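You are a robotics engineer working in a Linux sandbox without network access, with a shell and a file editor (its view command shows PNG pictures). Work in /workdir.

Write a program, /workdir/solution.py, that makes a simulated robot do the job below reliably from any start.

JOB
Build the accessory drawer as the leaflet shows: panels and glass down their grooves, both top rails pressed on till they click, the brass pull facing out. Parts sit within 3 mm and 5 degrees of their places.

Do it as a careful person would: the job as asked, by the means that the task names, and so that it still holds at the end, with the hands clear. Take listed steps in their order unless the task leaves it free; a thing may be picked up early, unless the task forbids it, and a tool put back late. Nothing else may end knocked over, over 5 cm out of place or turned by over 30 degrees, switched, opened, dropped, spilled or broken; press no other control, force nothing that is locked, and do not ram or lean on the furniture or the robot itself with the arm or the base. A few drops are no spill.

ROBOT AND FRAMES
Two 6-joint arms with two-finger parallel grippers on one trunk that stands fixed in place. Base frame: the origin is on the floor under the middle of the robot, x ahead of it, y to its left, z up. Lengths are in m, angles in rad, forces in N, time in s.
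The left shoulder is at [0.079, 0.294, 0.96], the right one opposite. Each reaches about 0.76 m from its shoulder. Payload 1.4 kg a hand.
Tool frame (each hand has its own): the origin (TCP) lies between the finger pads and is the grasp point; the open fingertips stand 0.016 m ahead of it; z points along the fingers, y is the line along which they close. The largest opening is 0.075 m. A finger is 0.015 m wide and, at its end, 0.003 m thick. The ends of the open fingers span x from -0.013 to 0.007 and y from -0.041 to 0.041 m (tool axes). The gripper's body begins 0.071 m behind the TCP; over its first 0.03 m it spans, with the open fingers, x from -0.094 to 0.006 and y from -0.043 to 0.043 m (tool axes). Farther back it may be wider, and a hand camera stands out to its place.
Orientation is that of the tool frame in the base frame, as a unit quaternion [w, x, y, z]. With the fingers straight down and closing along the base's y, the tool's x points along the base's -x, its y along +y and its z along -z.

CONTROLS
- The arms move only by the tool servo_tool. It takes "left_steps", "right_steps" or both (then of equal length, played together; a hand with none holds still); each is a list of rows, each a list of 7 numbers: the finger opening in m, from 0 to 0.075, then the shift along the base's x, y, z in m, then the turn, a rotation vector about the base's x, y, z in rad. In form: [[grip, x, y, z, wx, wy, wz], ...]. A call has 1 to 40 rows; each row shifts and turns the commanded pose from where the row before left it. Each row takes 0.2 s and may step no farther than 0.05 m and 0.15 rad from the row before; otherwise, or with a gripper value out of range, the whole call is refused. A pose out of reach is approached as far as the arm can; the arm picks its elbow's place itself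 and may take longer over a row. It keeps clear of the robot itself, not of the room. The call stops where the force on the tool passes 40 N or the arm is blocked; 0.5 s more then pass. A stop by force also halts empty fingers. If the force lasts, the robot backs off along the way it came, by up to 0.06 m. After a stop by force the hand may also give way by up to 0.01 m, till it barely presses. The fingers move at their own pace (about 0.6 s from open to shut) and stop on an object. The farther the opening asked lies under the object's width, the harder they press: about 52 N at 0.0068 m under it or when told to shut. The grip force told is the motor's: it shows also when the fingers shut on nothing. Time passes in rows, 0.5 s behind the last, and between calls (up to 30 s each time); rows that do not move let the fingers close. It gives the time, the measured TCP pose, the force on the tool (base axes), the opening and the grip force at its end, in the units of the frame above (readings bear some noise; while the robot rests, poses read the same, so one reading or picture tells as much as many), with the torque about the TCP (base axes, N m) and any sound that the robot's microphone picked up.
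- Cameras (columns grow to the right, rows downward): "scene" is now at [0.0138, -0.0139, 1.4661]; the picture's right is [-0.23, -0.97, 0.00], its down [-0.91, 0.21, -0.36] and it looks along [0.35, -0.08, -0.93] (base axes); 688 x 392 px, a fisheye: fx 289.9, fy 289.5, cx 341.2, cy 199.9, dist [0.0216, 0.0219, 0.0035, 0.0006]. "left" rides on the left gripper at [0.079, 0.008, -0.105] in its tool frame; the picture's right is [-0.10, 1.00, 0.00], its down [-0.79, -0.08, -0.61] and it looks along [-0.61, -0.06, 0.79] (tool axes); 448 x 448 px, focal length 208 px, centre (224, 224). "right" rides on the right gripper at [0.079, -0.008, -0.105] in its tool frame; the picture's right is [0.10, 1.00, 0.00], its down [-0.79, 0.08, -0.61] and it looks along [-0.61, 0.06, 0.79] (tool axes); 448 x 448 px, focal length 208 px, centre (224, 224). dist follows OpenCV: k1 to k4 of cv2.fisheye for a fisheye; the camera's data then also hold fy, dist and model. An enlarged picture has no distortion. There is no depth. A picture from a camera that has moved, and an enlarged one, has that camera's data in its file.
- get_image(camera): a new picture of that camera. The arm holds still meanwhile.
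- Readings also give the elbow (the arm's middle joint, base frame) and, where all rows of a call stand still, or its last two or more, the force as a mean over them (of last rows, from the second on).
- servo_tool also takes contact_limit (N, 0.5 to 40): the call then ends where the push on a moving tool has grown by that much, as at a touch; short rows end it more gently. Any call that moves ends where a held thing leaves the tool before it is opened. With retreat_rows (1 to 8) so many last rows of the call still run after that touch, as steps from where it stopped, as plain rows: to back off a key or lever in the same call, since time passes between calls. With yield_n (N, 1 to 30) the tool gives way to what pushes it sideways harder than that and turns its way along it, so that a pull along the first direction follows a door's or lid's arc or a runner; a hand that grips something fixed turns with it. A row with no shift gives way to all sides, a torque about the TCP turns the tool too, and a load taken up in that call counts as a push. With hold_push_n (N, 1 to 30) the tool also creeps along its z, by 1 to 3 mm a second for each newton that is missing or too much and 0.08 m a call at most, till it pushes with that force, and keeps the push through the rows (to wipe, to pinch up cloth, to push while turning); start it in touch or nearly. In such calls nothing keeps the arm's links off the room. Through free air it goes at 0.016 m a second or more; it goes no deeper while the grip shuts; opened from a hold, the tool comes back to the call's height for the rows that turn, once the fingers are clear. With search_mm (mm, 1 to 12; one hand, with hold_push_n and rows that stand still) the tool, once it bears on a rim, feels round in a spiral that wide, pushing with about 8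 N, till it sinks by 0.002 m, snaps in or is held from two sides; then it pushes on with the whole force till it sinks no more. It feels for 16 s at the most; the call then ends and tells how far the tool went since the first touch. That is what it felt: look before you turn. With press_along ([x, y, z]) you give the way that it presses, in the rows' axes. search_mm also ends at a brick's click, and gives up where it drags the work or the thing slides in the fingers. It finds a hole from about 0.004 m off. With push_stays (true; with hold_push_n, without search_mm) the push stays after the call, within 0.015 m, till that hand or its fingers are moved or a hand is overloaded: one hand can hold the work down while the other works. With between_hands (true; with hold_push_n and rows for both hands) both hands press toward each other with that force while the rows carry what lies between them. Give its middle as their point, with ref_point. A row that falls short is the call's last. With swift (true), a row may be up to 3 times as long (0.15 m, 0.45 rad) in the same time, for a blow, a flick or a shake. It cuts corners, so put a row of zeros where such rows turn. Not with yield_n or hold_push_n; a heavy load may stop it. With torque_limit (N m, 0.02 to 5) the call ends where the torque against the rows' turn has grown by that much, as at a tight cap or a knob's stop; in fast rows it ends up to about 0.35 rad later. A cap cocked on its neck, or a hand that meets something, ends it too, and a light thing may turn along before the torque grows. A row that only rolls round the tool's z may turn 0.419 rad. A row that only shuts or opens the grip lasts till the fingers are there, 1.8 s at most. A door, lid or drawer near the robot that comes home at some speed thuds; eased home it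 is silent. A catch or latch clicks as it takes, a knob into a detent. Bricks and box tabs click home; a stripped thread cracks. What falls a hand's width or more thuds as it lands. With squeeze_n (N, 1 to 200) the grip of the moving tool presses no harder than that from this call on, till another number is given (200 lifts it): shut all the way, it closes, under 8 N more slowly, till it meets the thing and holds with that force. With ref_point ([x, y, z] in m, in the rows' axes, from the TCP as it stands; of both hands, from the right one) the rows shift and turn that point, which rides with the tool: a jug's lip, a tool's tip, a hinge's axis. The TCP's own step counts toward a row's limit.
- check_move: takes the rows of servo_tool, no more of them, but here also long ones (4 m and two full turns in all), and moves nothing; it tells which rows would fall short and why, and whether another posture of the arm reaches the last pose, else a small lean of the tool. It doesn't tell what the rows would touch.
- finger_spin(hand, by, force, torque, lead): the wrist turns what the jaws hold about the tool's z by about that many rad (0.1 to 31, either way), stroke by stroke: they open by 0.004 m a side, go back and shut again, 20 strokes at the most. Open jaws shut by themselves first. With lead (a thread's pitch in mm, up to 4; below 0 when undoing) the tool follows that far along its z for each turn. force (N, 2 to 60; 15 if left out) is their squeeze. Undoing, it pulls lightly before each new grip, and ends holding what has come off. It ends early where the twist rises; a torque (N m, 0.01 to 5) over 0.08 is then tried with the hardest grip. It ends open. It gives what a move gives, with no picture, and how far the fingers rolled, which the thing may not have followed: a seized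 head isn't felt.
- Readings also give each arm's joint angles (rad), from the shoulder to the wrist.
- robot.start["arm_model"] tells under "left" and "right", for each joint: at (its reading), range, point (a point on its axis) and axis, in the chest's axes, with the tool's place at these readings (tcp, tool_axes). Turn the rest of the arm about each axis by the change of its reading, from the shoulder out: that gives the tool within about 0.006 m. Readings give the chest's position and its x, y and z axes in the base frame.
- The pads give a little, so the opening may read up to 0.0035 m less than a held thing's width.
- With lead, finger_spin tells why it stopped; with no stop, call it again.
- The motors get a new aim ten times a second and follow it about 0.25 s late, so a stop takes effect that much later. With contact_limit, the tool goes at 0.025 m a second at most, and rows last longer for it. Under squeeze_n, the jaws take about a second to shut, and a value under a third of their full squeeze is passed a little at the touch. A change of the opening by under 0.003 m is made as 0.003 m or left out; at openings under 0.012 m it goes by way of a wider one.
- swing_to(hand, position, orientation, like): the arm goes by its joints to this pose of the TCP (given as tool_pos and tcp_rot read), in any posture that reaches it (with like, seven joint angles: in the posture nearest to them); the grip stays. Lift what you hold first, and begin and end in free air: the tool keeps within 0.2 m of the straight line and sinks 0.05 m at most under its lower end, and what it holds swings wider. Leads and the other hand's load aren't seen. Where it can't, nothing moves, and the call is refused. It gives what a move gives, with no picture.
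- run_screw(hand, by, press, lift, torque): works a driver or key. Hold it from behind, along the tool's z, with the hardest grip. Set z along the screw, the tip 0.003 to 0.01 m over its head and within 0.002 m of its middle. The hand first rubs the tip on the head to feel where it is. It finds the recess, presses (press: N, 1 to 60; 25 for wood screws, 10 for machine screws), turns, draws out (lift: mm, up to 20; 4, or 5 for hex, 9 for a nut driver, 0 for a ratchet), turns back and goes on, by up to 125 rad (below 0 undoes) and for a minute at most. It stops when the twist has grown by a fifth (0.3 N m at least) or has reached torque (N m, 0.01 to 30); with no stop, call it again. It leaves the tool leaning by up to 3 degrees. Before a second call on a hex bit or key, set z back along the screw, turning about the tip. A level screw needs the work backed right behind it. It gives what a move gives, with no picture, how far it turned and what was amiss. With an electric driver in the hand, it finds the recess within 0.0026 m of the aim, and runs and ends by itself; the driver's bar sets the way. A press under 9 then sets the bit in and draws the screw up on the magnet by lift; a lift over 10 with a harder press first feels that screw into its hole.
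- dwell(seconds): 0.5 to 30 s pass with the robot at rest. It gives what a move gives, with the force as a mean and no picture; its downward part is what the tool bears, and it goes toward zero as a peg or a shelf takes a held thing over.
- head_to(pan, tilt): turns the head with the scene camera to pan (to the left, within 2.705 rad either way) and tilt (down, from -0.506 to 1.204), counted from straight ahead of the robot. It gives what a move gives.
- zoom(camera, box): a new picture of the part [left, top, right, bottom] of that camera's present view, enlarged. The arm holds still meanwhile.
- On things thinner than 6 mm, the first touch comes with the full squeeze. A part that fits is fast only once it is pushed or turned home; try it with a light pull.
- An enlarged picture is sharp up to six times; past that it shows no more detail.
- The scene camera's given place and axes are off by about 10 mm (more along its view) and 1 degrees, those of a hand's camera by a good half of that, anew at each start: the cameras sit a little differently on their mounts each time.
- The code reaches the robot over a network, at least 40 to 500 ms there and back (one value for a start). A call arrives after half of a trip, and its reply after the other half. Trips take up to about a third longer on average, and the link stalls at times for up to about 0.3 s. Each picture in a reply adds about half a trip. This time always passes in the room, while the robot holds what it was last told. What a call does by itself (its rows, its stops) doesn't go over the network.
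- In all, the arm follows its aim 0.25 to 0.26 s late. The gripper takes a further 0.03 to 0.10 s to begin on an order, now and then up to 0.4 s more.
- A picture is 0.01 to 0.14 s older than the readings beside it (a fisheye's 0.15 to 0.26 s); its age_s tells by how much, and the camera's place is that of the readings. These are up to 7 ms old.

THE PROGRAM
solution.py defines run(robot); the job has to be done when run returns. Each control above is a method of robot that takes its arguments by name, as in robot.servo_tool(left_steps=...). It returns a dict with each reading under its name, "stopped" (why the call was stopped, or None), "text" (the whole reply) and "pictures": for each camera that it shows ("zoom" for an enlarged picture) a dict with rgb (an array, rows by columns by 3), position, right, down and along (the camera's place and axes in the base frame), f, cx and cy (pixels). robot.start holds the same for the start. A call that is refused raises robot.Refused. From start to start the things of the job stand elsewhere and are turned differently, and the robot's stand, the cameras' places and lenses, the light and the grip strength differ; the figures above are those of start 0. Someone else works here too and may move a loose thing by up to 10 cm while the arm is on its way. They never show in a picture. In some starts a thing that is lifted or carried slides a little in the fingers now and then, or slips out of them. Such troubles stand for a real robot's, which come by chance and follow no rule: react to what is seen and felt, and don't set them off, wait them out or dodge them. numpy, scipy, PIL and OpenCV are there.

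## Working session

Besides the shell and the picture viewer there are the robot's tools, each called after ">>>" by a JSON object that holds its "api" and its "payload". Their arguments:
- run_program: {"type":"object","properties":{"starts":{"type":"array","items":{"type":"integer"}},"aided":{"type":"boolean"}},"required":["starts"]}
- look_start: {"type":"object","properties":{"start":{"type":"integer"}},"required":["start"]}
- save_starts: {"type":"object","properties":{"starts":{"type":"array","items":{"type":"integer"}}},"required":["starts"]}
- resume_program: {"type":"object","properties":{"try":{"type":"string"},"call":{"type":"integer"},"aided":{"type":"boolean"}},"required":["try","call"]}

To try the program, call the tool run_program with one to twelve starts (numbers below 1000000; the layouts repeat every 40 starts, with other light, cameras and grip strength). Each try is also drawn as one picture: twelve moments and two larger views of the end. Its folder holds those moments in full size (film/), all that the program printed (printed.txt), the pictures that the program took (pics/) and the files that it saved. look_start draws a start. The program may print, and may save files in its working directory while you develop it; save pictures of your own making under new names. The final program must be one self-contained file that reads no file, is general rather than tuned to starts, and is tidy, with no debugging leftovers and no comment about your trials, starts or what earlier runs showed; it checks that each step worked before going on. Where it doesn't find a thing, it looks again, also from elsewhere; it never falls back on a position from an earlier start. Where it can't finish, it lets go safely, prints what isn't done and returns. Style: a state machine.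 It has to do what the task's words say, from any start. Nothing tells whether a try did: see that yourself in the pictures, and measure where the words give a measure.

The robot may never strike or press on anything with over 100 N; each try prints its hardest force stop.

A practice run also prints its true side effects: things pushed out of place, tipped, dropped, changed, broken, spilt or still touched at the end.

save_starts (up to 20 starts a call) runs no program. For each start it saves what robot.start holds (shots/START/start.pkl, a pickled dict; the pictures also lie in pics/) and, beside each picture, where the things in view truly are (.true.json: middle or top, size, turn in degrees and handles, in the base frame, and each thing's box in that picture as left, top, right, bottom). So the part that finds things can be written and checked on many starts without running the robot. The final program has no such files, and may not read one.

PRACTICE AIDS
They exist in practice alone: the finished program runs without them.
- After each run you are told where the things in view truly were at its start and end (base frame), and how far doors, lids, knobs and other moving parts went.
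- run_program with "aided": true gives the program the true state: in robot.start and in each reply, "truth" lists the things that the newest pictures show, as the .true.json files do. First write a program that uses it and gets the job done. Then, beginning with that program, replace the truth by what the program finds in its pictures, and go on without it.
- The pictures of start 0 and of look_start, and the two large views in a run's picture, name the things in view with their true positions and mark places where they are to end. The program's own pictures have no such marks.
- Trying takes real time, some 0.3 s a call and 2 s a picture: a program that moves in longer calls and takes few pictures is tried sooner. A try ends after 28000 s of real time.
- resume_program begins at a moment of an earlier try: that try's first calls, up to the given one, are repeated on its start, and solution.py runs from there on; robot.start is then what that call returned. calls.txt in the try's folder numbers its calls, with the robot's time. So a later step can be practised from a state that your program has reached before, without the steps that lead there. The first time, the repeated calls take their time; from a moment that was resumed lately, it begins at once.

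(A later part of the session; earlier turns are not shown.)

```bash
cd /workdir && cat src/a_geom.py
```

```text
"""Builds the accessory drawer: back, sides, glass, top rails, brass pull.

Every part has an edge model that is fitted to the pictures of the head and hand
cameras. A part is carried to just above its place, steered in by sight from two
sides, lowered, and checked again after the hand has left it.
"""
from functools import cached_property
from itertools import cycle, islice, product

import cv2
import numpy as np
from scipy.optimize import least_squares
from scipy.spatial.transform import Rotation

MM = 0.001
DEG = np.pi / 180
HANDS = ('left', 'right')
BOARD_TOP = 0.748


# ---------------------------------------------------------------- poses

def rot(vector):
    return cv2.Rodrigues(np.asarray(vector, float).reshape(3))[0]


def rot_x(angle):
    return rot([angle, 0, 0])


def rot_y(angle):
    return rot([0, angle, 0])


def rot_z(angle):
    return rot([0, 0, angle])


def rotvec(matrix):
    return Rotation.from_matrix(matrix).as_rotvec()


def pose(turn=np.eye(3), place=(0, 0, 0)):
    out = np.eye(4)
    out[:3, :3] = turn
    out[:3, 3] = place
    return out


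def shift(x=0.0, y=0.0, z=0.0):
    return pose(place=(x, y, z))


def spot(x, y, z, yaw=0):
    """A level pose, from millimetres and degrees."""
    return pose(rot_z(yaw * DEG), np.array([x, y, z]) * MM)


def raised(frames, height):
    return shift(z=height) @ frames


def flat_pose(x, y, yaw, z=BOARD_TOP):
    return pose(rot_z(yaw), (x, y, z))


def inv(frame):
    return np.linalg.inv(frame)


def from_twist(twist):
    return pose(rot(twist[:3]), twist[3:])


def to_twist(frame):
    return np.r_[rotvec(frame[:3, :3]), frame[:3, 3]]


def twist_map(frame):
    """Takes a small twist of the parent to the same twist in this frame's own axes."""
    lever = np.eye(6)
    lever[3:, :3] = np.cross(np.eye(3), frame[:3, 3]).T
    return np.kron(np.eye(2), frame[:3, :3].T) @ lever


def between(start, end, share):
    return start @ from_twist(share * to_twist(inv(start) @ end))


def apply(frame, points):
    return points @ np.swapaxes(frame[..., :3, :3], -1, -2) + frame[..., None, :3, 3]


def yaw_of(frame):
    return np.arctan2(frame[..., 1, 0], frame[..., 0, 0])


def near(one, other, degrees, millimetres):
    twist = to_twist(inv(one) @ other)
    return norm(twist[:3]) < degrees * DEG and norm(twist[3:]) < millimetres * MM


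def norm(vectors):
    return np.linalg.norm(vectors, axis=-1)


def spread(degrees, millimetres):
    """Covariance of a pose from its standard deviations about and along its axes."""
    deviations = np.r_[np.ones(3) * degrees * DEG, np.ones(3) * millimetres * MM]
    return np.diag(deviations ** 2 + 1e-14)


def tool_turn(yaw, lean):
    """Fingers down, leaning by `lean` toward the heading `yaw`."""
    return rot_z(yaw) @ rot_y(np.pi - lean)


# ---------------------------------------------------------------- shapes (in mm)

def rectangle(x0, x1, y0, y1, z):
    return [(x0, y0, z), (x1, y0, z), (x1, y1, z), (x0, y1, z)]


def block(x0, x1, y0, y1, z0, z1):
    return np.array(rectangle(x0, x1, y0, y1, z0) + rectangle(x0, x1, y0, y1, z1), float)


def chain(points):
    return list(zip(points[:-1], points[1:]))


def loop(points):
    return chain(list(points) + [points[0]])


def prism_lines(near, far):
    return loop(near) + loop(far) + list(zip(near, far))


def block_lines(corners):
    return prism_lines(corners[:4], corners[4:])


def points_along(lines, step):
    """Points on the lines, the lines' directions there, and a rank to thin them by."""
    lines = np.array(lines, float).reshape(-1, 2, 3)
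    way = lines[:, 1] - lines[:, 0]
    counts = np.ceil(norm(way) / step).astype(int)
    line = np.repeat(np.arange(len(lines)), counts)
    index = np.arange(len(line))
    share = (index - (np.cumsum(counts) - counts)[line] + 0.5) / counts[line]
    return ((lines[line, 0] + way[line] * share[:, None]) * MM,
            way[line] / norm(way[line])[:, None], index * 0.618034 % 1)


class Shape:
    """Convex blocks that hide and obstruct, and the edges that show in pictures."""
    FACES = np.array([(0, 1, 2), (4, 5, 6), (0, 1, 5), (1, 2, 6), (2, 3, 7), (3, 0, 4)])

    def __init__(self, blocks, lines=(), tint=None, clear=False, coarse=8):
        self.corners = np.array(blocks, float) * MM
        a, b, c = np.moveaxis(self.corners[:, self.FACES], 2, 0)
        normal = np.cross(b - a, c - a)
        outward = np.sign((normal * (a - self.corners.mean(1, keepdims=True))).sum(2))
        normal *= (outward / norm(normal))[..., None]
        self.planes = np.concatenate([normal, -(normal * a).sum(2, keepdims=True)], 2)
        self.points, self.tangents, self.rank = points_along(lines, 1)
        every = self.corners.reshape(-1, 3)
        ribs = points_along([line for b in blocks for line in block_lines(b)], coarse)[0]
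        self.hull = np.unique(np.vstack([ribs, every]).round(4), axis=0)
        self.half = every.max(0)
        self.box = block(*np.c_[every.min(0), every.max(0)].ravel())
        self.tint = tint
        self.clear = clear


GREEN = np.array([-60.0, 60.0, 0.0])
AMBER = np.array([15.0, 0.0, -15.0])
DARK = np.array([-15.0, -15.0, -15.0])
FLOOR_TOP, POST_TOP, PIN_TOP, PANEL_HALF, RACK_TOP = 16, 88, 97, 35.6, 13.6
HOLES = (-104, 104)


def post_parts(groove):
    """Blocks and lines of a corner post, measured inward from the drawer's corner."""
    side, lead, mouth = 4.4, 1.5, POST_TOP - 5
    blocks = [block(9, 13, 4, 8, POST_TOP, PIN_TOP)]
    for extra, top in ((0, mouth), (lead, POST_TOP)):
        a, b = side + extra, groove + extra
        blocks += [block(0, 16.4 - extra, 0, 16.4 - extra, 1, top), block(0, 22, 0, 11 - b, 1, top),
                   block(0, 11 - a, 0, 22, 1, top), block(11 + a, 22, 11 + b, 22, 1, top)]
    a, b, core = side + lead, groove + lead, 16.4 - lead
    outline = [(0, 0), (22, 0), (22, 11 - b), (core, 11 - b), (core, core), (11 - a, core), (11 - a, 22), (0, 22)]
    lines = loop([(x, y, POST_TOP) for x, y in outline]) + loop(rectangle(11 + a, 22, 11 + b, 22, POST_TOP))
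    lines += [((x, y, FLOOR_TOP), (x, y, POST_TOP)) for x in (0, 22) for y in (0, 22)]
    for s in (-1, 1):
        lines += [((22, 11 + s * groove, FLOOR_TOP), (22, 11 + s * groove, mouth)),
                  ((11 + s * side, 22, FLOOR_TOP), (11 + s * side, 22, mouth))]
    return np.array(blocks), np.array(lines, float)


def drawer_shape():
    blocks = [block(-149.8, 149.8, -109.8, 109.8, 0, FLOOR_TOP - 0.2)]
    lines = loop(blocks[0][4:]) + loop(rectangle(-149.8, 149.8, -109.8, 109.8, 0.7))
    lines += loop(rectangle(-126, 126, -86, 86, FLOOR_TOP + 0.4))
    for sy, groove in ((1, 4.4), (-1, 2.3)):
        for sx in (1, -1):
            for whole, piece in zip((blocks, lines), post_parts(groove)):
                whole += list(piece * [-sx, -sy, 1] + [150 * sx, 110 * sy, 0])
    return Shape(blocks, lines)


def board_shape():
    fittings = [block(-278, -222, -138, -134, 0, 16)]
    for x, half, places in ((215, 2, (-90, 90)), (280, 4, (-90, 90)), (-215, 4, (-30, 90)), (-280, 4, (-30, 90))):
        fittings += [block(x + s * (half + 0.8), x + s * (half + 6.6), y - 7.8, y + 7.8, 0, RACK_TOP)
                     for y in places for s in (-1, 1)]
    fittings += [block(x - 19.8, x + 19.8, y - 6.8, y + 6.8, 0, 8) for x in (-355, 355) for y in (-60, 60)]
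    lines = loop(rectangle(-437.5, 437.5, -167.5, 167.5, 0.2)) + [line for b in fittings for line in block_lines(b)]
    return Shape([block(-440, 440, -170, 170, -8, 0)] + fittings, lines, coarse=50)


def table_shape():
    return Shape([block(140, 1200, -1200, 1200, 600, 740)], coarse=500)


def trunk_shape():
    return Shape([block(-200, 150, -430, 430, 600, 872), block(-100, 70, -80, 80, 872, 1400)], coarse=500)


def backdrop_shape():
    """The clothes and the leaflet behind the board."""
    return Shape([block(-500, 500, 195, 600, -8, 87), block(190, 700, 225, 600, -8, 260)], coarse=500)


def panel_shape(half):
    body = block(-half, half, -4, 4, -PANEL_HALF, PANEL_HALF)
    lines = [line for y in (-4, 4) for s in (-1, 1) for line in (
        ((2 - half, y, s * PANEL_HALF), (half - 2, y, s * PANEL_HALF)),
        ((s * half, y, 2 - PANEL_HALF), (s * half, y, PANEL_HALF - 2)))]
    return Shape([body], lines + lines[1::2])


def glass_shape():
    top, notch = PANEL_HALF, PANEL_HALF - 6
    outline = [(-133, -top), (133, -top), (133, top), (27.5, top),
               (24.5, notch), (-24.5, notch), (-27.5, top), (-133, top)]
    blocks = [block(-133, 133, -2, 2, -top, notch)] + [block(27.5 * s, 133 * s, -2, 2, 0, top) for s in (-1, 1)]
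    return Shape(blocks, prism_lines(*([(x, y, z) for x, z in outline] for y in (-2, 2))), GREEN, clear=True)


def rail_shape():
    body = block(-109.9, 109.9, -10.9, 10.9, -5.9, 5.9)
    lines = block_lines(body)
    lines += [line for line in lines if line[0][0] == line[1][0]]
    for x in HOLES:
        for z in (-6, 6):
            lines += loop([(x + 3.3 * np.cos(a), 3.3 * np.sin(a), z) for a in np.arange(24) * np.pi / 12]) * 6
    return Shape([body], lines, AMBER)


def pull_shape():
    outline = [(-12.4, -4.7), (-12.25, 8.75), (12.25, 8.75), (12.4, -9), (10.9, -9), (9.2, -6.6), (9.2, 5.4),
               (4.6, 5.4), (4.6, -6.6), (2.9, -9), (1.2, -9), (1.2, 5.4), (-9.5, 5.4), (-9.5, -4.7)]
    near, far = ([(x, y, z) for y, z in outline] for x in (-24, 24))
    blocks = [block(-24, 24, y0, y1, z, 9) for y0, y1, z in (
        (-12.5, 12.5, 5.4), (-12.5, -9.5, -4.7), (1.2, 4.6, -6.6), (9.2, 12.5, -6.6), (1.2, 2.9, -9), (10.9, 12.5, -9))]
    return Shape(blocks, loop(near) + loop(far) + list(zip(near[:4], far[:4])), AMBER)


def finger_shape(side):
    levels = [(15.8, -5, 2.6), (4, -16, 4.7), (-11.3, -25.8, 7.45), (-41, -45, 19.8), (-55, -100, 25), (-70, -100, 25)]
    cuts = [rectangle(back, 6, 0, side * thick, z) for z, back, thick in levels]
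    outline = [(6, side * thick, z) for z, _, thick in levels[3::-1]] + [(6, 0, 15.8)]
    outline += [(back, 0, z) for z, back, _ in levels[:4]]
    return Shape([np.array(a + b, float) for a, b in chain(cuts)], chain(outline), DARK, coarse=12)


def palm_shape():
    return Shape([block(-100, 7, -50, 50, -94, -65), block(-72, -16, -28, 28, -195, -94),
                  block(-16, 82, -14, 14, -128, -117)], coarse=20)


class Body:
    """A frame whose pose is estimated, perhaps riding on another and with a shape."""

    def __init__(self, shape=None, parent=None, frame=np.eye(4)):
        self.shape = shape
        self.parent = parent
        self.expect(frame, spread(0, 0))

    def expect(self, frame, cov):
        """Set what is believed of the pose before the next pictures are fitted."""
        self.local = self.prior = frame
        self.cov = self.prior_cov = cov

    def loosen(self, cov):
        self.expect(self.local, self.cov + cov)

    def attach(self, parent):
        frame = self.world if parent is None else inv(parent.world) @ self.world
        self.parent = parent
        self.expect(frame, self.cov)

    def rides_on(self, other):
        return self is other or (self.parent is not None and self.parent.rides_on(other))

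    @property
    def world(self):
        return self.local if self.parent is None else self.parent.world @ self.local

    @property
    def box(self):
        return apply(self.world, self.shape.box)

    @property
    def blocks(self):
        return apply(self.world, self.shape.corners)

    @property
    def hull(self):
        return apply(self.world, self.shape.hull)

    @property
    def planes(self):
        return self.shape.planes @ inv(self.world)


def clearance(points, bodies, margins=0.0, enough=0.05):
    """Least distance, beyond their margins, of each set of points (..., n, 3) from the bodies."""
    flat = points.reshape(-1, 3).astype(np.float32)
    least = np.full(len(flat), enough, np.float32)
    for body in bodies:
        box = body.box
        close = np.flatnonzero(((flat > box.min(0) - enough) & (flat < box.max(0) + enough)).all(1))
        if len(close):
            spots = flat[close].T
            found = least[close]
            for planes in body.planes.astype(np.float32):
                found = np.minimum(found, (planes[:, :3] @ spots + planes[:, 3:]).max(0))
            least[close] = found
    return (least.reshape(points.shape[:-1]) - margins).min(-1)
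```

```bash
cd /workdir && cat src/b_vision.py
```

```text
# ---------------------------------------------------------------- fitting edge models

def to_pixels(lens, points):
    """Pixel centres of points given in a camera's frame."""
    x, y, z = np.moveaxis(points, -1, 0)
    if lens.get('model') == 'fisheye':
        radius = np.hypot(x, y) + 1e-12
        angle = np.arctan2(radius, z)
        scale = angle * np.polyval([*lens['dist'][::-1], 1], angle ** 2) / radius
    else:
        scale = 1 / np.maximum(z, 1e-3)
    return np.stack([lens['cx'] - 0.5 + lens['f'] * x * scale,
                     lens['cy'] - 0.5 + lens.get('fy', lens['f']) * y * scale], -1)


def told_pose(picture):
    u, _, v = np.linalg.svd(np.c_[picture['right'], picture['down'], picture['along']])
    return pose(u @ v, picture['position'])


def sample(image, pixels):
    pixels = pixels.astype(np.float32)
    return cv2.remap(image, pixels[..., 0], pixels[..., 1], cv2.INTER_LINEAR, borderMode=cv2.BORDER_REPLICATE)


def ray_hits(eye, points, planes, reach=1.0, shrink=0.3 * MM):
    """Whether the rays from the eye through the points enter a block before `reach`."""
    hit = np.zeros(len(points), bool)
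    rays = (points - eye).T.astype(np.float32)
    for faces in planes:
        rate = faces[:, :3].astype(np.float32) @ rays + np.float32(1e-12)
        at = -(faces[:, :3] @ eye + faces[:, 3] + shrink).astype(np.float32)[:, None] / rate
        enter = np.where(rate < 0, at, 0).max(0)
        hit |= enter < np.minimum(np.where(rate > 0, at, reach).min(0), reach)
    return hit


class View:
    """One picture and the camera that took it."""

    def __init__(self, picture, camera):
        self.lens = picture
        self.camera = camera
        self.image = cv2.GaussianBlur(np.asarray(picture['rgb'], np.float32), (0, 0), 0.8)
        self.size = np.array(self.image.shape[1::-1])
        self.slopes = [cv2.Scharr(self.image, -1, dx, 1 - dx) / 32 for dx in (1, 0)]
        lit = self.image[::3, ::3].max(2) < 250
        self.grain = 0.5 + 2 * np.median(np.r_[norm(self.slopes[0][::3, ::3])[lit], 0.5])

    def project(self, points):
        local = apply(inv(self.camera.world), points)
        return to_pixels(self.lens, local), local[..., 2]

    def frames(self, pixels, depth):
        return (depth > 0.03) & (pixels > 3).all(-1) & (pixels < self.size - 4).all(-1)

    def blocks_in_sight(self, bodies):
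        found = [np.zeros((0, 6, 4))]
        for body in bodies:
            pixels, depth = self.project(body.blocks)
            outside = (pixels < 0).all(1).any(1) | (pixels > self.size).all(1).any(1) | (depth < 0).all(1)
            found.append(body.planes[~outside])
        return np.concatenate(found)

    def shows(self, points, bodies):
        """Which of the points are in the picture and not hidden by the bodies."""
        seen = self.frames(*self.project(points))
        seen[seen] = ~ray_hits(self.camera.world[:3, 3], points[seen], self.blocks_in_sight(bodies))
        return seen

    def edge_points(self, body, scenery, step, most):
        """Visible points on a body's edges: place, pixel, normal in the picture."""
        frame = body.world
        points = apply(frame, body.shape.points)
        pixels, depth = self.project(points)
        along = self.project(points + body.shape.tangents @ frame[:3, :3].T * MM)[0] - pixels
        density = np.minimum(norm(along) / step, 1) * self.frames(pixels, depth)
        keep = body.shape.rank < density * min(1, 2 * most / (density.sum() + 1))
        keep[keep] = self.shows(points[keep], [b for b in scenery if b is not body and not b.shape.clear] + [body])
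        along = along[keep] / norm(along[keep])[:, None]
        return points[keep], pixels[keep], along[:, ::-1] * [-1, 1]

    def edges_near(self, body, pixels, normals, reach, count):
        """Offsets along each normal at which the picture has an edge, and how well each suits."""
        steps = np.arange(-np.ceil(reach.max()) - 3, np.ceil(reach.max()) + 4)
        tangents = normals[:, ::-1] * [1, -1]
        line = pixels[:, None] + normals[:, None] * steps[:, None]
        gx, gy = (sum(sample(slope, line + k * tangents[:, None]) for k in (-2, 0, 2)) / 3 for slope in self.slopes)
        nx, ny = normals.T.astype(np.float32)[..., None, None]
        across, lengthwise = norm(gx * nx + gy * ny), norm(gx * ny - gy * nx)[:, 3:-3]
        before, peak, after = across[:, 2:-4], across[:, 3:-3], across[:, 4:-2]
        weight = peak ** 2 / (peak ** 2 + self.grain ** 2 + 6 * lengthwise ** 2)
        weight *= (peak >= before) & (peak > after) & (weight > 0.3) & (abs(steps[3:-3]) <= reach[:, None])
        if body.shape.tint is not None:
            colour = sample(self.image, line)
            tint = colour @ body.shape.tint / (colour.sum(2) + 30)
            inward = self.covers(body, pixels + 3 * normals) * 1.0 - self.covers(body, pixels - 3 * normals)
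            suits = 0.65 + 0.55 * np.tanh((tint[:, 6:] - tint[:, :-6]) * inward[:, None])
            weight = weight * np.maximum(suits, 0.1 if body.shape.clear else 0.55)
        offset = steps[3:-3] + 0.5 * (before - after) / np.minimum(before - 2 * peak + after, -1e-3)
        best = np.argsort(-weight, 1)[:, :count]
        return np.take_along_axis(offset, best, 1), np.take_along_axis(weight, best, 1)

    @cached_property
    def nearest_edges(self):
        """For eight directions and for every pixel, the nearest edge pixel that faces that way."""
        gx, gy = self.slopes
        doubled = (gx * gx - gy * gy + 2j * gx * gy).sum(2)
        way = 20 * np.sqrt(doubled)
        edges = cv2.Canny(way.real.astype(np.int16), way.imag.astype(np.int16), 25 * self.grain, 50 * self.grain, L2gradient=True) > 0
        facing = np.angle(cv2.blur(doubled.real, (3, 3)) + 1j * cv2.blur(doubled.imag, (3, 3)))
        maps = []
        for k in range(8):
            mask = edges & (np.cos(facing - np.float32(k * np.pi / 4)) > 0.8)
            labels = cv2.distanceTransformWithLabels(np.uint8(~mask), cv2.DIST_L2, 5, labelType=cv2.DIST_LABEL_PIXEL)[1]
            labels[[0, -1]] = labels[:, [0, -1]] = 0
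            maps.append(np.complex64(np.r_[1e4, np.argwhere(mask) @ [1j, 1]])[labels])
        return np.array(maps)

    def to_edge(self, spots, facing):
        """The way from each spot to the nearest edge that faces as given; pixels are complex numbers here."""
        x, y = (np.clip(part + 0.5, 0, size - 1).astype(int) for part, size in zip((spots.real, spots.imag), self.size))
        return self.nearest_edges[facing, y, x] - spots

    def covers(self, body, pixels):
        lens, frame = self.lens, self.camera.world
        rays = np.c_[(pixels + 0.5 - [lens['cx'], lens['cy']]) / lens['f'], np.ones(len(pixels))]
        return ray_hits(frame[:3, 3], apply(frame, rays), body.planes, 5.0, 0.0)


class Fit:
    """Moves uncertain poses until the edges of the bodies lie on those in the views.

    A guess is a change of all unknown poses, counted in their standard deviations.
    """
    TRUST = 0.15

    def __init__(self, views, bodies, unknowns, scenery):
        self.views, self.bodies, self.unknowns, self.scenery = views, bodies, unknowns, scenery
        self.roots = [np.linalg.cholesky(u.prior_cov) for u in unknowns]
        self.size = 6 * len(unknowns)
        self.random = np.random.default_rng(0)
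        self.labels = np.zeros((0, 2), int)
        self.matched = np.zeros(0)

    @property
    def moved(self):
        return np.concatenate([np.linalg.solve(root, to_twist(inv(u.prior) @ u.local))
                               for u, root in zip(self.unknowns, self.roots)])

    def move(self, guess):
        for unknown, root, own in zip(self.unknowns, self.roots, guess.reshape(-1, 6)):
            unknown.local = unknown.prior @ from_twist(root @ own)

    def support(self, bodies=None, views=None):
        """Share of the edge points that found an edge."""
        chosen = (np.isin(self.labels[:, 0], [self.views.index(view) for view in views or self.views])
                  & np.isin(self.labels[:, 1], [self.bodies.index(body) for body in bodies or self.bodies]))
        return self.matched[chosen].sum() / (chosen.sum() + 3)

    def merit(self):
        return self.support() - 0.001 * (self.moved ** 2).sum()

    def refine(self, *widths):
        for width in (*widths, 0.0, 0.0):
            self.improve(width)
        return self

    def search(self, enough=0.9):
        """Settle on the nearest good fit; if it leaves much unexplained, try farther ones."""
        merit, best = self.refine(1.0, 0.25).merit(), self.moved
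        if merit > enough:
            return self
        self.move(np.zeros(self.size))
        for width in (1.0, 0.5, 0.5):
            before = merit
            for guess in self.leaps(width):
                self.move(guess)
                if self.refine(0.25, 0.08).merit() > merit:
                    merit, best = self.merit(), self.moved
            self.move(best)
            if merit > enough or (width < 1 and merit < before + 0.02):
                break
        return self.refine()

    def slope(self, view, body, points, directions):
        """How far the points go along these directions in the picture for each part of a guess."""
        frame = view.camera.world
        local = apply(inv(frame), points)
        zoom = view.lens['f'] / local[:, 2]
        rate = np.c_[directions, -(directions * local[:, :2]).sum(1) / local[:, 2]] * zoom[:, None] @ frame[:3, :3].T
        columns = []
        for unknown, root in zip(self.unknowns, self.roots):
            sign = body.rides_on(unknown) * 1.0 - view.camera.rides_on(unknown)
            pull = rate @ unknown.world[:3, :3]
            columns.append(sign * np.c_[np.cross(apply(inv(unknown.world), points), pull), pull] @ root)
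        return np.hstack(columns), np.hypot(0.7, 0.2 * MM * zoom)

    def gather(self, step, most, columns_of):
        """For all edge points: their slope across the edge, their slack, and the given columns."""
        found = {}
        for (v, view), (b, body) in product(enumerate(self.views), enumerate(self.bodies)):
            points, pixels, normals = view.edge_points(body, self.scenery, step, most)
            if len(points):
                slope, slack = self.slope(view, body, points, normals)
                found[v, b] = (slope, slack, *columns_of(view, body, points, pixels, normals, norm(slope), slack))
        self.labels = np.repeat(list(found), [len(rows[0]) for rows in found.values()], 0).reshape(-1, 2)
        self.matched = np.zeros(len(self.labels))
        return [np.concatenate(column).astype(np.float32) for column in zip(*found.values())]

    def scatter(self, count):
        return self.random.normal(size=(count, self.size)) * self.random.uniform(0.4, 1.5, (count, 1))

    def pulled(self, guesses, slope, grip, miss):
        """The guesses after one step toward edges that hold each point with `grip` and lie `miss` away."""
        exact = slope.astype(float)
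        products = (exact[:, :, None] * exact[:, None]).reshape(len(slope), -1)
        stiffness = self.TRUST * (grip @ products).reshape(-1, self.size, self.size) + np.eye(self.size)
        force = self.TRUST * (grip * miss) @ exact - guesses
        return guesses + np.linalg.solve(stiffness, force[..., None])[..., 0], stiffness

    def best_of(self, guesses, scores, count):
        return guesses[np.argsort((guesses ** 2).sum(1) - 4 * self.TRUST * scores)[:count]]

    def improve(self, width):
        """Look for edges across the model's edges, `width` standard deviations wide, and move onto them."""
        def columns_of(view, body, points, pixels, normals, sway, slack):
            return view.edges_near(body, pixels, normals, np.minimum(3 * width * sway + 4 * slack, 150), 6 if width else 2)

        columns = self.gather(*((7, 150) if width else (4, 400)), columns_of)
        if not columns:
            return
        slope, slack, offset, weight = columns
        offset, weight = offset.T[:, None].copy(), weight.T[:, None].copy()
        start = self.moved

        def closeness(guesses, blur, rows=slice(None)):
            scale = np.hypot(slack[rows], np.float32(blur * width) * norm(slope[rows]))
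            miss = offset[..., rows] - (guesses - start).astype(np.float32) @ slope[rows].T
            return 1 / (1 + (miss / scale) ** 2), miss, scale

        def scores(guesses, blur, stride=1):
            rows = slice(None, None, stride)
            return (weight[..., rows] * closeness(guesses, blur, rows)[0]).max(0).sum(1) * stride

        guesses = start[None]
        if width:
            tries = start + width * self.scatter(3000)
            guesses = np.vstack([guesses, self.best_of(tries, scores(tries, 0.15, len(slope) // 200 + 1), 60)])
        for blur, count in ((0.2, 61), (0.15, 61), (0.1, 40), (0.07, 24), (0.05, 16), (0.03, 12), (0.02, 8), (0.01, 1)):
            close, miss, scale = closeness(guesses, blur)
            grip = weight * (close / scale) ** 2 + 1e-12
            guesses, stiffness = self.pulled(guesses, slope, grip.sum(0), (grip * miss).sum(0) / grip.sum(0))
            guesses = self.best_of(guesses, scores(guesses, blur), count)
        self.matched = ((abs(closeness(guesses, 0)[1]) < 1.6 * slack) & (weight > 0.15)).any(0)[0]
        self.move(guesses[0])
        cov = inv(stiffness[0])
        for k, (unknown, root) in enumerate(zip(self.unknowns, self.roots)):
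            unknown.cov = root @ cov[6 * k:6 * k + 6, 6 * k:6 * k + 6] @ root.T

    def leaps(self, width):
        """A few unlike guesses, from all that the doubts allow, that bring the model near edges of its own direction."""
        def columns_of(view, body, points, pixels, normals, sway, slack):
            ways = [self.slope(view, body, points, np.tile(axis, (len(points), 1)))[0] for axis in np.eye(2)]
            return pixels, normals, np.stack(ways, 1)

        start = self.moved
        columns = self.gather(9, 110 // len(self.views), columns_of)
        if not columns:
            return []
        slope, slack, pixels, normals, ways = columns
        facing = np.round(np.arctan2(normals[:, 1], normals[:, 0]) * 8 / np.pi).astype(int) % 8
        shares = [self.labels[:, 0] == v for v in range(len(self.views))]
        pixels, normals = pixels @ np.complex64([1, 1j]), normals @ np.complex64([1, -1j])
        ways = ways.reshape(-1, self.size).T

        def closeness(guesses, blur):
            spots = pixels + ((guesses - start).astype(np.float32) @ ways).view(np.complex64)
            gaps = np.hstack([view.to_edge(spots[:, own], facing[own]) for view, own in zip(self.views, shares)])
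            scale = np.hypot(1.5 * slack, np.float32(blur * width) * norm(slope))
            return 1 / (1 + (gaps.real ** 2 + gaps.imag ** 2) / scale ** 2), gaps, scale

        def best(guesses, blur, count):
            scores = np.concatenate([closeness(some, blur)[0].sum(1) for some in np.array_split(guesses, 8)])
            return self.best_of(guesses, 4 * scores, count)

        def unlike(guesses, count):
            shifts, kept = guesses @ (slope / slack[:, None]).T, []
            while len(guesses) and len(kept) < count:
                kept.append(guesses[0])
                far = ((shifts - shifts[0]) ** 2).mean(1) > 9
                guesses, shifts = guesses[far], shifts[far]
            return np.array(kept)

        leaders, tries = start[None], start + width * self.scatter(6000)
        for _ in range(3):
            guesses = best(tries, 0.15, 200)
            for blur in (0.3, 0.2, 0.2, 0.15, 0.1, 0.1, 0.05):
                close, gaps, scale = closeness(guesses, blur)
                guesses = self.pulled(guesses, slope, 4 * (close / scale) ** 2, (gaps * normals).real)[0]
            leaders = unlike(best(np.vstack([leaders, guesses]), 0.0, None), 10)
            tries = np.repeat(leaders, 200, 0) + 0.5 * width * self.scatter(200 * len(leaders))
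        return leaders[:3]


class Plan:
    """Pictures laid onto a level plane, to search a whole area for an outline."""

    def __init__(self, views, height, area, cell):
        self.xs, self.ys = (np.arange(low, high, cell) for low, high in area)
        self.cell, self.height = cell, height
        grid = np.stack(np.meshgrid(self.xs, self.ys, [height], indexing='ij'), -1)[:, :, 0]
        self.colour = np.zeros(grid.shape, np.float32)
        self.slopes = np.zeros((2, *grid.shape), np.float32)
        inside = np.full(grid.shape[:2], 3.0)
        for view in views:
            pixels, depth = view.project(grid)
            blur = max(0.3, 0.4 * cell * view.lens['f'] / np.median(depth))
            colour = sample(cv2.GaussianBlur(view.image, (0, 0), blur), pixels)
            border = np.minimum(pixels, view.size - pixels).min(2)
            better = (border > inside) & (depth > 0)
            inside[better], self.colour[better] = border[better], colour[better]
            for axis in (0, 1):
                self.slopes[axis][better] = cv2.Scharr(np.log(colour + 20), -1, axis, 1 - axis)[better] / 32

    def blank(self, eye, blocks):
        """Wipe out what the eye sees of these blocks."""
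        mask = np.zeros(self.colour.shape[:2], np.uint8)
        for corners in blocks:
            shadow = eye + (corners - eye) * (self.height - eye[2]) / (corners[:, 2:] - eye[2])
            cells = (shadow[:, 1::-1] - [self.ys[0], self.xs[0]]) / self.cell
            cv2.fillConvexPoly(mask, cv2.convexHull(np.round(cells).astype(np.int32)), 1)
        self.slopes[:, cv2.dilate(mask, np.ones((3, 3), np.uint8)) > 0] = 0

    def edge_maps(self, tint):
        """For sixteen outward directions, how much each cell looks like such a border."""
        maps = []
        for angle in np.arange(16) * np.pi / 8:
            across = self.slopes[0] * np.cos(angle) + self.slopes[1] * np.sin(angle)
            lengthwise = norm(self.slopes[1] * np.cos(angle) - self.slopes[0] * np.sin(angle))
            edge = norm(across) ** 2 / (norm(across) ** 2 + 0.07 ** 2 + 6 * lengthwise ** 2)
            edge *= 0.75 - 0.25 * np.tanh(across @ tint)
            maps.append(cv2.GaussianBlur(edge.astype(np.float32), (0, 0), 0.7))
        return maps

    def hole_map(self):
        """How much each cell looks like a small dark spot, or lies near one."""
        light = np.log(self.colour[..., 0] + 20)
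        ring = np.round(5 * MM / self.cell * np.array([rot_z(a)[:2, 0] for a in np.arange(8) * np.pi / 4]))
        depth = np.min([np.roll(light, step, (0, 1)) for step in ring.astype(int)], 0) - light
        depth *= self.slopes.any((0, 3))
        return cv2.GaussianBlur(cv2.dilate(np.clip(3 * depth, 0, 1), np.ones((3, 3))), (0, 0), 1)

    def tint_map(self, tint):
        return np.tanh(self.colour @ tint / (self.colour.sum(2) + 30) / 3)

    def find(self, half, tint, yaws, count, cue=0, spots=()):
        """Best places (x, y, yaw) of a rectangle whose sides show and end at its corners, with the cue at these spots."""
        probes = [(np.array([x, y, 0]), None, 5) for x, y in spots]
        for side, (depth, span) in enumerate([half, half[::-1]] * 2):
            turn, weight = rot_z(side * np.pi / 2), np.sqrt(span)
            inner = np.linspace(-0.85, 0.85, int(1.5 * weight) + 1) * span
            probes += [(turn @ [depth, at, 0], 4 * side, weight / len(inner)) for at in inner]
            probes += [(turn @ [depth, s * (span + beyond), 0], 4 * side, -weight / 10)
                       for s in (-1, 1) for beyond in (10, 20)]
        pad = int((np.hypot(*half) + 30) * MM / self.cell)
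        maps = [np.pad(m, pad) for m in self.edge_maps(tint) + [cue * self.slopes.any((0, 3))]]
        rows, columns = self.colour.shape[:2]
        best, best_yaw = np.zeros((2, rows, columns), np.float32)
        for yaw in yaws:
            score, turn = np.zeros((rows, columns), np.float32), rot_z(yaw) * MM / self.cell
            for point, facing, weight in probes:
                i, j = np.round((turn @ point)[:2]).astype(int) + pad
                layer = maps[-1 if facing is None else (facing + round(yaw * 8 / np.pi)) % 16]
                score += np.float32(weight) * layer[i:i + rows, j:j + columns]
            best_yaw[score > best] = yaw
            best = np.maximum(best, score)
        places = []
        for _ in range(count):
            i, j = np.unravel_index(best.argmax(), best.shape)
            places.append((self.xs[i], self.ys[j], best_yaw[i, j]))
            cv2.circle(best, (int(j), int(i)), int(min(20, half[0] / 2) * MM / self.cell), 0, -1)
        return places
```

```bash
cd /workdir && cat src/d_world.py
```

```text
# ---------------------------------------------------------------- what is known of the scene

HALF_TURN = spot(0, 0, 0, 180)


class Drawer(Body):
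    name = 'drawer floor'
    DOUBT = spread([0, 0, 1.5], [5, 5, 0])
    DEPTH = 0.037

    def __init__(self):
        super().__init__(drawer_shape())
        self.failures = []


class Part(Body):
    """A loose part, and the seats in the drawer that it may take.

    DOUBT: how well its pose is known when it is first seen.
    TILTS: yaw, pitch and roll in which it may rest, in degrees.
    RESTS: rolls in which it may be laid down, upright first, each with a cost.
    DEPTH: how far the fingers reach down beside it.
    ENTRY: its height over the seat when the guides begin to take it.
    PLAY: how far off it may be then, lengthwise and across.
    SURE: the share of its edges that must show for it to count as found.
    """
    TURNS = [np.eye(4), HALF_TURN]
    RESTS = [(0, 0)]
    CLICKS = False
    SURE = 0.7
    rack = None

    def __init__(self, name, shape, seats):
        super().__init__(shape)
        self.name, self.seats = name, seats
        self.ends = shape.half * [[-1, 0, -1], [1, 0, -1]]
        self.found = False
        self.done = False
        self.failures = []

    def cues(self, plan):
        """What marks the part on a plan besides its outline, and where."""
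        return 0, []

    def colour_suits(self, view):
        return 1

    def offset_from(self, frame):
        """How far the two ends of the part's underside are from where they would be in that pose."""
        return apply(inv(frame) @ self.world, self.ends) - self.ends

    def in_guides(self, frame, entry):
        """Whether the part is on its way down to that pose from the height `entry` over it, or there."""
        offset = self.offset_from(frame)
        return abs(offset[:, :2]).max() < 0.004 and -0.004 < offset[:, 2].max() < entry - 0.004

    def guided_doubt(self):
        """How the part may lie in its guides."""
        length, _, height = self.shape.half / MM
        return spread(np.array([0.3 / height, 1.5 / length, 0.3 / length]) / DEG, [0.4, 0.3, 2.5])

    def slide_doubt(self):
        """How the part may have slid between the fingers that hold it."""
        to_own = twist_map(self.local)
        return to_own @ spread([0, 5, 0], [4, 0, 0.3 * self.DEPTH / MM]) @ to_own.T

    def end_boxes(self):
        box = block(-0.03, 0.03, -0.02, 0.02, -0.04, min(2 * self.shape.half[2], 0.075))
        return [apply(self.world, box + end) for end in self.ends]

    def tilted(self, frame):
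        turns = Rotation.from_euler('ZYX', self.TILTS, degrees=True).as_matrix()
        return [pose(rot_z(yaw_of(frame)) @ turn, frame[:3, 3]) for turn in turns]

    def resting(self, roll):
        """The part's pose when it touches a level plane, rolled by so many degrees."""
        frame = pose(rot_x(roll * DEG))
        return raised(frame, -apply(frame, self.shape.hull)[:, 2].min())

    def failures_here(self):
        return [task for task in self.failures if near(task.origin, self.world, 360, 30)]


class Panel(Part):
    DOUBT = spread([2, 0.3, 1.5], [6, 4, 0.5])
    TILTS = [(0, 0, 0), (0, 0, 6), (0, 0, -6)]
    DEPTH, ENTRY, PLAY = 0.03, 0.072, np.array([1.0, 0.8]) * MM
    SURE = 0.6

    def __init__(self, name, shape, seats, rack):
        super().__init__(name, shape, seats)
        self.rack = rack


class Rail(Part):
    DOUBT = spread([12, 3, 2], [5, 5, 5])
    TILTS = [(0, 0, 0), (0, 5, 0), (0, -5, 0), (0, 0, 28), (0, 0, -28), (0, 0, 90)]
    RESTS = [(0, 0), (48, 20)]
    DEPTH, ENTRY, PLAY = 0.011, 0.009, np.array([0.6, 0.6]) * MM
    CLICKS = True

    def cues(self, plan):
        return plan.hole_map(), [(x, 0) for x in HOLES]


class Pull(Part):
    DOUBT = spread([7, 3, 5], [4, 4, 4])
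    TILTS = [(yaw, 0, roll) for yaw in (0, 180) for roll in (4, 16, 32, 90, -90, 180)]
    RESTS = [(16, 0), (38, 2), (-22, 2), (105, 25), (-108, 25)]
    DEPTH, ENTRY, PLAY = 0.012, 0.0144, np.array([1.2, 0.7]) * MM
    TURNS = [np.eye(4)]
    SURE = 0.45

    @staticmethod
    def brassy(colours):
        """Brass is a deeper yellow than wood, unless it glints."""
        red, green, blue = np.moveaxis(colours + 10, -1, 0)
        return np.maximum(np.log(green / blue * np.sqrt(green / red)) / 0.25 - 1.1, (green - 230) / 20).clip(0, 1)

    def cues(self, plan):
        return self.brassy(plan.colour), [(-15, 0), (15, 0)]

    def colour_suits(self, view):
        pixels = view.project(apply(self.world, 0.7 * self.shape.hull[None]))[0]
        return min(1, 0.4 + self.brassy(sample(view.image, pixels)).mean())


def drawer_parts():
    """The parts in the leaflet's order."""
    level = FLOOR_TOP + PANEL_HALF
    sides = [spot(x, 0, level, 90) for x in (139, -139)]
    rails = [spot(x, 0, POST_TOP + 6, 90) for x in (139, -139)]
    return [Panel('back panel', panel_shape(133), [spot(0, 99, level)], spot(280, 0, PANEL_HALF, 90)),
            Panel('first side panel', panel_shape(93), sides, spot(-215, 30, PANEL_HALF, 90)),
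            Panel('second side panel', panel_shape(93), sides, spot(-280, 30, PANEL_HALF, 90)),
            Panel('glass pane', glass_shape(), [spot(0, -99, level)], spot(215, 0, PANEL_HALF, 90)),
            Rail('first top rail', rail_shape(), rails),
            Rail('second top rail', rail_shape(), rails),
            Pull('brass pull', pull_shape(), [spot(0, -105.9, level + PANEL_HALF - 11.4)])]


class World:
    """Takes pictures, and keeps the poses of the hands and of all things up to date."""
    AREA = ((0.16, 0.8), (-0.8, 0.65))

    def __init__(self, robot):
        self.robot = robot
        self.arms = [Arm(name, robot.start) for name in HANDS]
        self.head = Body()
        self.board = Body(board_shape())
        self.drawer = Drawer()
        self.parts = drawer_parts()
        self.glass = self.parts[3]
        self.table = Body(table_shape())
        self.trunk = Body(trunk_shape())
        self.backdrop = Body(backdrop_shape(), self.board)
        self.clicks = 0

    @property
    def things(self):
        return [self.board, self.drawer] + [part for part in self.parts if part.found]

    @property
    def to_do(self):
        return [part for part in self.parts if not part.done]

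    def other(self, arm):
        return self.arms[1 - self.arms.index(arm)]

    def obstacles(self, *apart):
        return [self.table, self.trunk, self.backdrop] + [t for t in self.things if not any(t.rides_on(b) for b in apart)]

    def free_seats(self, part):
        return [seat for seat in part.seats
                if not any(other.done and near(other.local, seat, 360, 10) for other in self.parts)]

    def listen(self, reply):
        self.clicks += any(word in str(reply.get('heard')) for word in ('snap', 'click'))
        return reply

    def update(self, reading):
        self.listen(reading)
        for arm in self.arms:
            arm.update(reading)

    # pictures

    def zoom(self, name, box):
        return self.listen(self.robot.zoom(camera=name, box=[int(v) for v in box]))['pictures']['zoom']

    def close_view(self, points, arm=None):
        """An enlarged picture of these points, from the head or from a hand."""
        name, camera = (arm.name, arm.camera) if arm else ('scene', self.head)
        lens = self.robot.start['pictures'][name]
        size = np.array(lens['rgb'].shape[1::-1])
        pixels = np.clip(to_pixels(lens, apply(inv(camera.world), points)), 0, size)
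        low, high = pixels.min(0), pixels.max(0)
        half = int(np.clip((high - low).max() / 2 + 6, 40, size.min() / 2))
        middle = np.clip((low + high) // 2, half, size - half)
        return View(self.zoom(name, np.r_[middle - half, middle + half]), camera)

    def hand_views(self, arm, thing=None):
        """The hand camera's picture, and an enlarged one if they are meant to show the small pull."""
        views = [View(self.listen(self.robot.get_image(camera=arm.name))['pictures'][arm.name], arm.camera)]
        if isinstance(thing, Pull):
            views.append(self.close_view(apply(thing.world, 1.8 * thing.shape.box), arm))
        return views

    def overview(self):
        return [View(self.zoom('scene', (x, 100, x + 175, 275)), self.head) for x in (130, 260, 390)]

    # fitting

    def fit(self, views, bodies, unknowns):
        return Fit(views, bodies, unknowns, self.things + [body for arm in self.arms for body in arm.bodies])

    def best_pose(self, body, frames, doubt, views):
        """Fit the body from each of these poses and keep the best, in doubt the first; returns its support."""
        results = []
        for enough in (-np.inf, 0.75):
            for frame in frames:
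                body.expect(frame, doubt)
                support = self.fit(views, [body], [body]).search(enough).support()
                merit = support + 0.03 * (not results) - 0.1 * (body.world[2, 2] < 0.5)
                results.append((merit, support, frame, (body.local, body.cov)))
            _, support, frame, state = max(results, key=lambda result: result[0])
            frames = [frame] if support < 0.75 else []
        body.expect(*state)
        return support

    def resting_pose(self, part, frames, doubt, views):
        """Fit the part, and slide it along the line of sight until it rests on something; returns its support."""
        support = self.best_pose(part, frames, doubt, views)
        if isinstance(part, Pull):
            if support < 0.65 and part.colour_suits(views[0]) > 0.7:
                self.best_pose(part, [part.world] + part.tilted(part.world), doubt, views)
            support = self.best_pose(part, part.world @ Part.TURNS, doubt / 9, views)
        sight = (part.world - views[0].camera.world)[:3, 3]
        steps = np.arange(-25, 15, 0.25)[:, None] * MM * sight / norm(sight)
        gaps = clearance(part.hull + steps[:, None], self.obstacles(part))
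        part.local = shift(*steps[(abs(gaps) + 0.15 * norm(steps)).argmin()]) @ part.local
        return support * part.colour_suits(views[0])

    def observe(self, views, marks, thing=None, doubts=None):
        """Fit the thing, and the hands that took the pictures, against the marks.

        Each has a narrow doubt, and a wide one for when the narrow one explains little.
        Returns how well the thing shows, and how well the marks show to the camera that sees them worst.
        """
        cameras = [view.camera for view in views]
        arms = [arm for arm in self.arms if arm.camera in cameras]
        unknowns = {arm.hand: (arm.hand.cov, arm.hand.cov + 4 * arm.DRIFT) for arm in arms}
        if self.head in cameras:
            unknowns[self.drawer] = self.drawer.DOUBT / 30, self.drawer.DOUBT / 4
        if thing:
            unknowns[thing] = doubts
        starts, results = [body.local for body in unknowns], []
        for wide in (0, 1):
            for (body, choice), start in zip(unknowns.items(), starts):
                body.expect(start, choice[wide])
            fit = self.fit(views, marks + [thing] * bool(thing), list(unknowns)).search(0.8 if len(views) > 2 else 0.9)
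            shows = (fit.support(thing and [thing]),
                     min(fit.support(marks, [view for view in views if view.camera is camera]) for camera in cameras))
            results.append((fit.support() - 0.04 * wide, shows, [dict(vars(body)) for body in unknowns]))
            if min(shows) > 0.72:
                break
        _, shows, states = max(results, key=lambda result: result[0])
        for body, state in zip(unknowns, states):
            vars(body).update(state)
        for arm in arms:
            arm.learn() if shows[1] > 0.45 else arm.predict()
        return shows

    # finding things

    def calibrate_hand(self, arm):
        """Find how the hand's camera sits on its mount, from the outline of the fingers."""
        view = View(self.zoom(arm.name, (110, 130, 340, 360)), arm.camera)
        if Fit([view], arm.fingers, [arm.camera], [arm.hand]).search().support() < 0.7:
            arm.camera.expect(arm.camera.prior, arm.camera.prior_cov)
            return False
        arm.camera.loosen(spread(0.02, 0.1))
        return True

    def find_board(self, views):
        """The board lies level, so it also tells how the head camera sits."""
        self.head.expect(told_pose(views[0].lens), spread(1, [8, 8, 14]))
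        plan = Plan(views, BOARD_TOP, self.AREA, 6 * MM)
        mat = plan.tint_map(-AMBER), list(product((-410, -370, 370, 410), (-130, 0, 130)))
        for place in plan.find((437.5, 167.5), -AMBER, np.arange(-110, -69) * DEG, 3, *mat):
            self.head.local = self.head.prior
            self.board.expect(flat_pose(*place), spread([0, 0, 2], [20, 20, 0]))
            if Fit(views, [self.board], [self.head, self.board], []).search().support() > 0.52:
                return True
        return False

    def find_drawer(self, views):
        yaw = yaw_of(self.drawer.world)
        plan = Plan(views, BOARD_TOP + 0.01, self.AREA, 5 * MM)
        frames = [flat_pose(*place) for place in plan.find((150, 110), -DARK, yaw + np.arange(-90, 90, 2) * DEG, 4)]
        return self.best_pose(self.drawer, frames + [self.drawer.world], spread([0, 0, 3], [9, 9, 0]), views) > 0.5

    def tell_front(self):
        """The glass has the narrower grooves."""
        frame = self.drawer.world
        views = [self.close_view(apply(frame, block(x - 15, x + 15, y - 15, y + 15, 0, PIN_TOP) * MM))
                 for x in (-139, 139) for y in (-99, 99)]
        supports = [self.best_pose(self.drawer, [frame @ turn], self.drawer.DOUBT / 80, views) for turn in Part.TURNS]
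        self.drawer.local = frame @ Part.TURNS[np.argmax(supports)]
        return np.ptp(supports) > 0.02

    def guesses(self, part, views):
        """Sets of poses in which the part might rest: as it was or in a seat below that, in its rack, elsewhere."""
        if part.found:
            seats = [self.drawer.world @ seat for seat in self.free_seats(part)]
            yield [part.world] + part.tilted(part.world) + [seat for seat in seats if norm((seat - part.world)[:2, 3]) < 0.015]
        if part.rack is not None:
            yield part.tilted(self.board.world @ part.rack)
        half = part.shape.half
        plan = Plan(views, BOARD_TOP + 2 * half[2], self.AREA, 2.5 * MM)
        standing = [ground.blocks[1:] for ground in (self.board, self.drawer, self.backdrop)]
        others = [other.blocks for other in self.parts if other.found and other is not part]
        plan.blank(views[0].camera.world[:3, 3], np.concatenate(standing + others))
        tint = -DARK if part.shape.tint is None else part.shape.tint
        for place in plan.find(half[:2] / MM, tint, np.arange(0, np.pi, 2 * MM / half[0]), 4, *part.cues(plan)):
            yield part.tilted(flat_pose(*place, BOARD_TOP + half[2]))

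    def find_part(self, part, views, arm=None):
        """Look closely at each place where the part might be; places where it was sought in vain count less."""
        part.attach(None)
        best = (-np.inf, None)
        for rank, frames in enumerate(self.guesses(part, views)):
            support = self.resting_pose(part, frames, part.DOUBT, [self.close_view(apply(frames[0], part.shape.box), arm)])
            merit = support - 0.15 * len(part.failures_here()) - 0.04 * rank
            if support > part.SURE and merit > best[0]:
                best = merit, part.local
            if merit > max(part.SURE + 0.1, 0.6):
                break
        part.found = best[1] is not None
        if part.found:
            part.local = best[1]
        return part.found

    def survey(self):
        """Find the board, the drawer and the panels, which together fix the head camera's place."""
        views = self.overview()
        if not (self.find_board(views) and self.find_drawer(views)):
            return False
        level = [self.drawer] + [part for part in self.to_do if isinstance(part, Panel) and self.find_part(part, views)]
        for thing in level:
            thing.loosen(spread([0, 0, 0.5], [4, 4, 0]))
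        fit = self.fit(views, [self.board] + level, [self.head, self.board] + level).refine()
        return fit.support([self.board]) > 0.58 and (self.parts[0].done or self.tell_front())

    def follow_drawer(self, views):
        drawer, last = self.drawer, self.drawer.local
        if self.best_pose(drawer, [last], drawer.DOUBT, views) > 0.8 or self.find_drawer(views):
            return True
        drawer.local = last
        return False

    def follow_board(self, views):
        self.board.expect(self.board.local, spread([0, 0, 0.2], [1, 1, 0]))
        return self.fit(views, [self.board], [self.board]).refine(1.0).support() > 0.5

    def refresh(self):
        """Follow what has moved, and search for what is missing; returns whether the drawer and the board are seen."""
        views = self.overview()
        if not (self.follow_drawer(views) and self.follow_board(views)):
            return False
        for part in self.to_do:
            self.find_part(part, views)
        return True

    # looking closely

    def marks(self, apart=None):
        """What stands fast, to place the hands by."""
        fast = [self.board, self.drawer] + [part for part in self.parts if part.done]
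        return [mark for mark in fast if mark is not apart]

    def locate(self, arm):
        """Place the hand by its own picture; returns how well the marks show."""
        return self.observe(self.hand_views(arm), self.marks())[1]

    def glance(self, arm, thing, doubt):
        """Place the hand and the thing by the hand's own picture; returns how well the thing shows."""
        return self.observe(self.hand_views(arm, thing), self.marks(thing), thing, (doubt, doubt))[0]

    def examine(self, arm, thing):
        """A first look from the hand at the thing that it is to take; returns how well that shows."""
        if not isinstance(thing, Pull):
            return self.glance(arm, thing, thing.DOUBT / 2)
        whole, close = self.hand_views(arm, thing)
        self.observe([whole], self.marks())
        return self.resting_pose(thing, [thing.world] + thing.tilted(thing.world), thing.DOUBT, [close])

    def see_load(self, arm):
        """Find how the part lies in the hand; returns how well it and the marks show."""
        part = arm.load
        views = self.hand_views(arm, part) + [self.close_view(np.vstack([part.box, self.drawer.box]))]
        pinched = spread(0.7, 0.6)
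        return self.observe(views, self.marks(), part, [pinched + part.slide_doubt() * k for k in (0.05, 1)])

    def confirm(self, part, arms):
        """Whether the part, seen by all cameras, suits its believed pose better than a reversed or tipped one."""
        believed = part.local
        views = [self.close_view(apply(part.world, 1.8 * part.shape.box), arm) for arm in [None] + arms]
        rolls = [0] if part.parent else [0, 20, -20]
        frames = [believed @ turn @ pose(rot_x(roll * DEG)) for roll, turn in product(rolls, Part.TURNS)]
        self.best_pose(part, frames, part.DOUBT / 9, views)
        return near(believed, part.local, 6, 3)

    def compare(self, task, watcher, doubt=None):
        """Place the part against its goal, from the head and from a watching hand.

        Without a doubt given, the part is taken to be in its guides. Returns how well all shows.
        """
        part, holder = task.thing, task.thing.parent
        wide = spread(1, 3) + (part.slide_doubt() if holder else 0)
        if doubt is None:
            lifted = to_twist(inv(task.over_goal(0)) @ part.world) * [0, 1, 0, 0, 0, 1]
            part.parent, part.local, doubt = task.base, task.goal @ from_twist(lifted), part.guided_doubt()
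        boxes, marks, views = part.end_boxes(), [task.base], []
        if isinstance(part, Pull):
            boxes, marks = [np.vstack(boxes)] + self.glass.end_boxes(), [task.base, self.glass]
            views = [self.close_view(boxes[0], task.arm)]
            task.arm.loosen(spread(0.3, np.sqrt(doubt[5, 5]) / MM))
        views += [self.close_view(np.vstack(boxes))] + [self.close_view(box, watcher) for box in boxes]
        shows = self.observe(views, marks, part, (doubt, wide))
        part.attach(holder)
        return min(shows)
```

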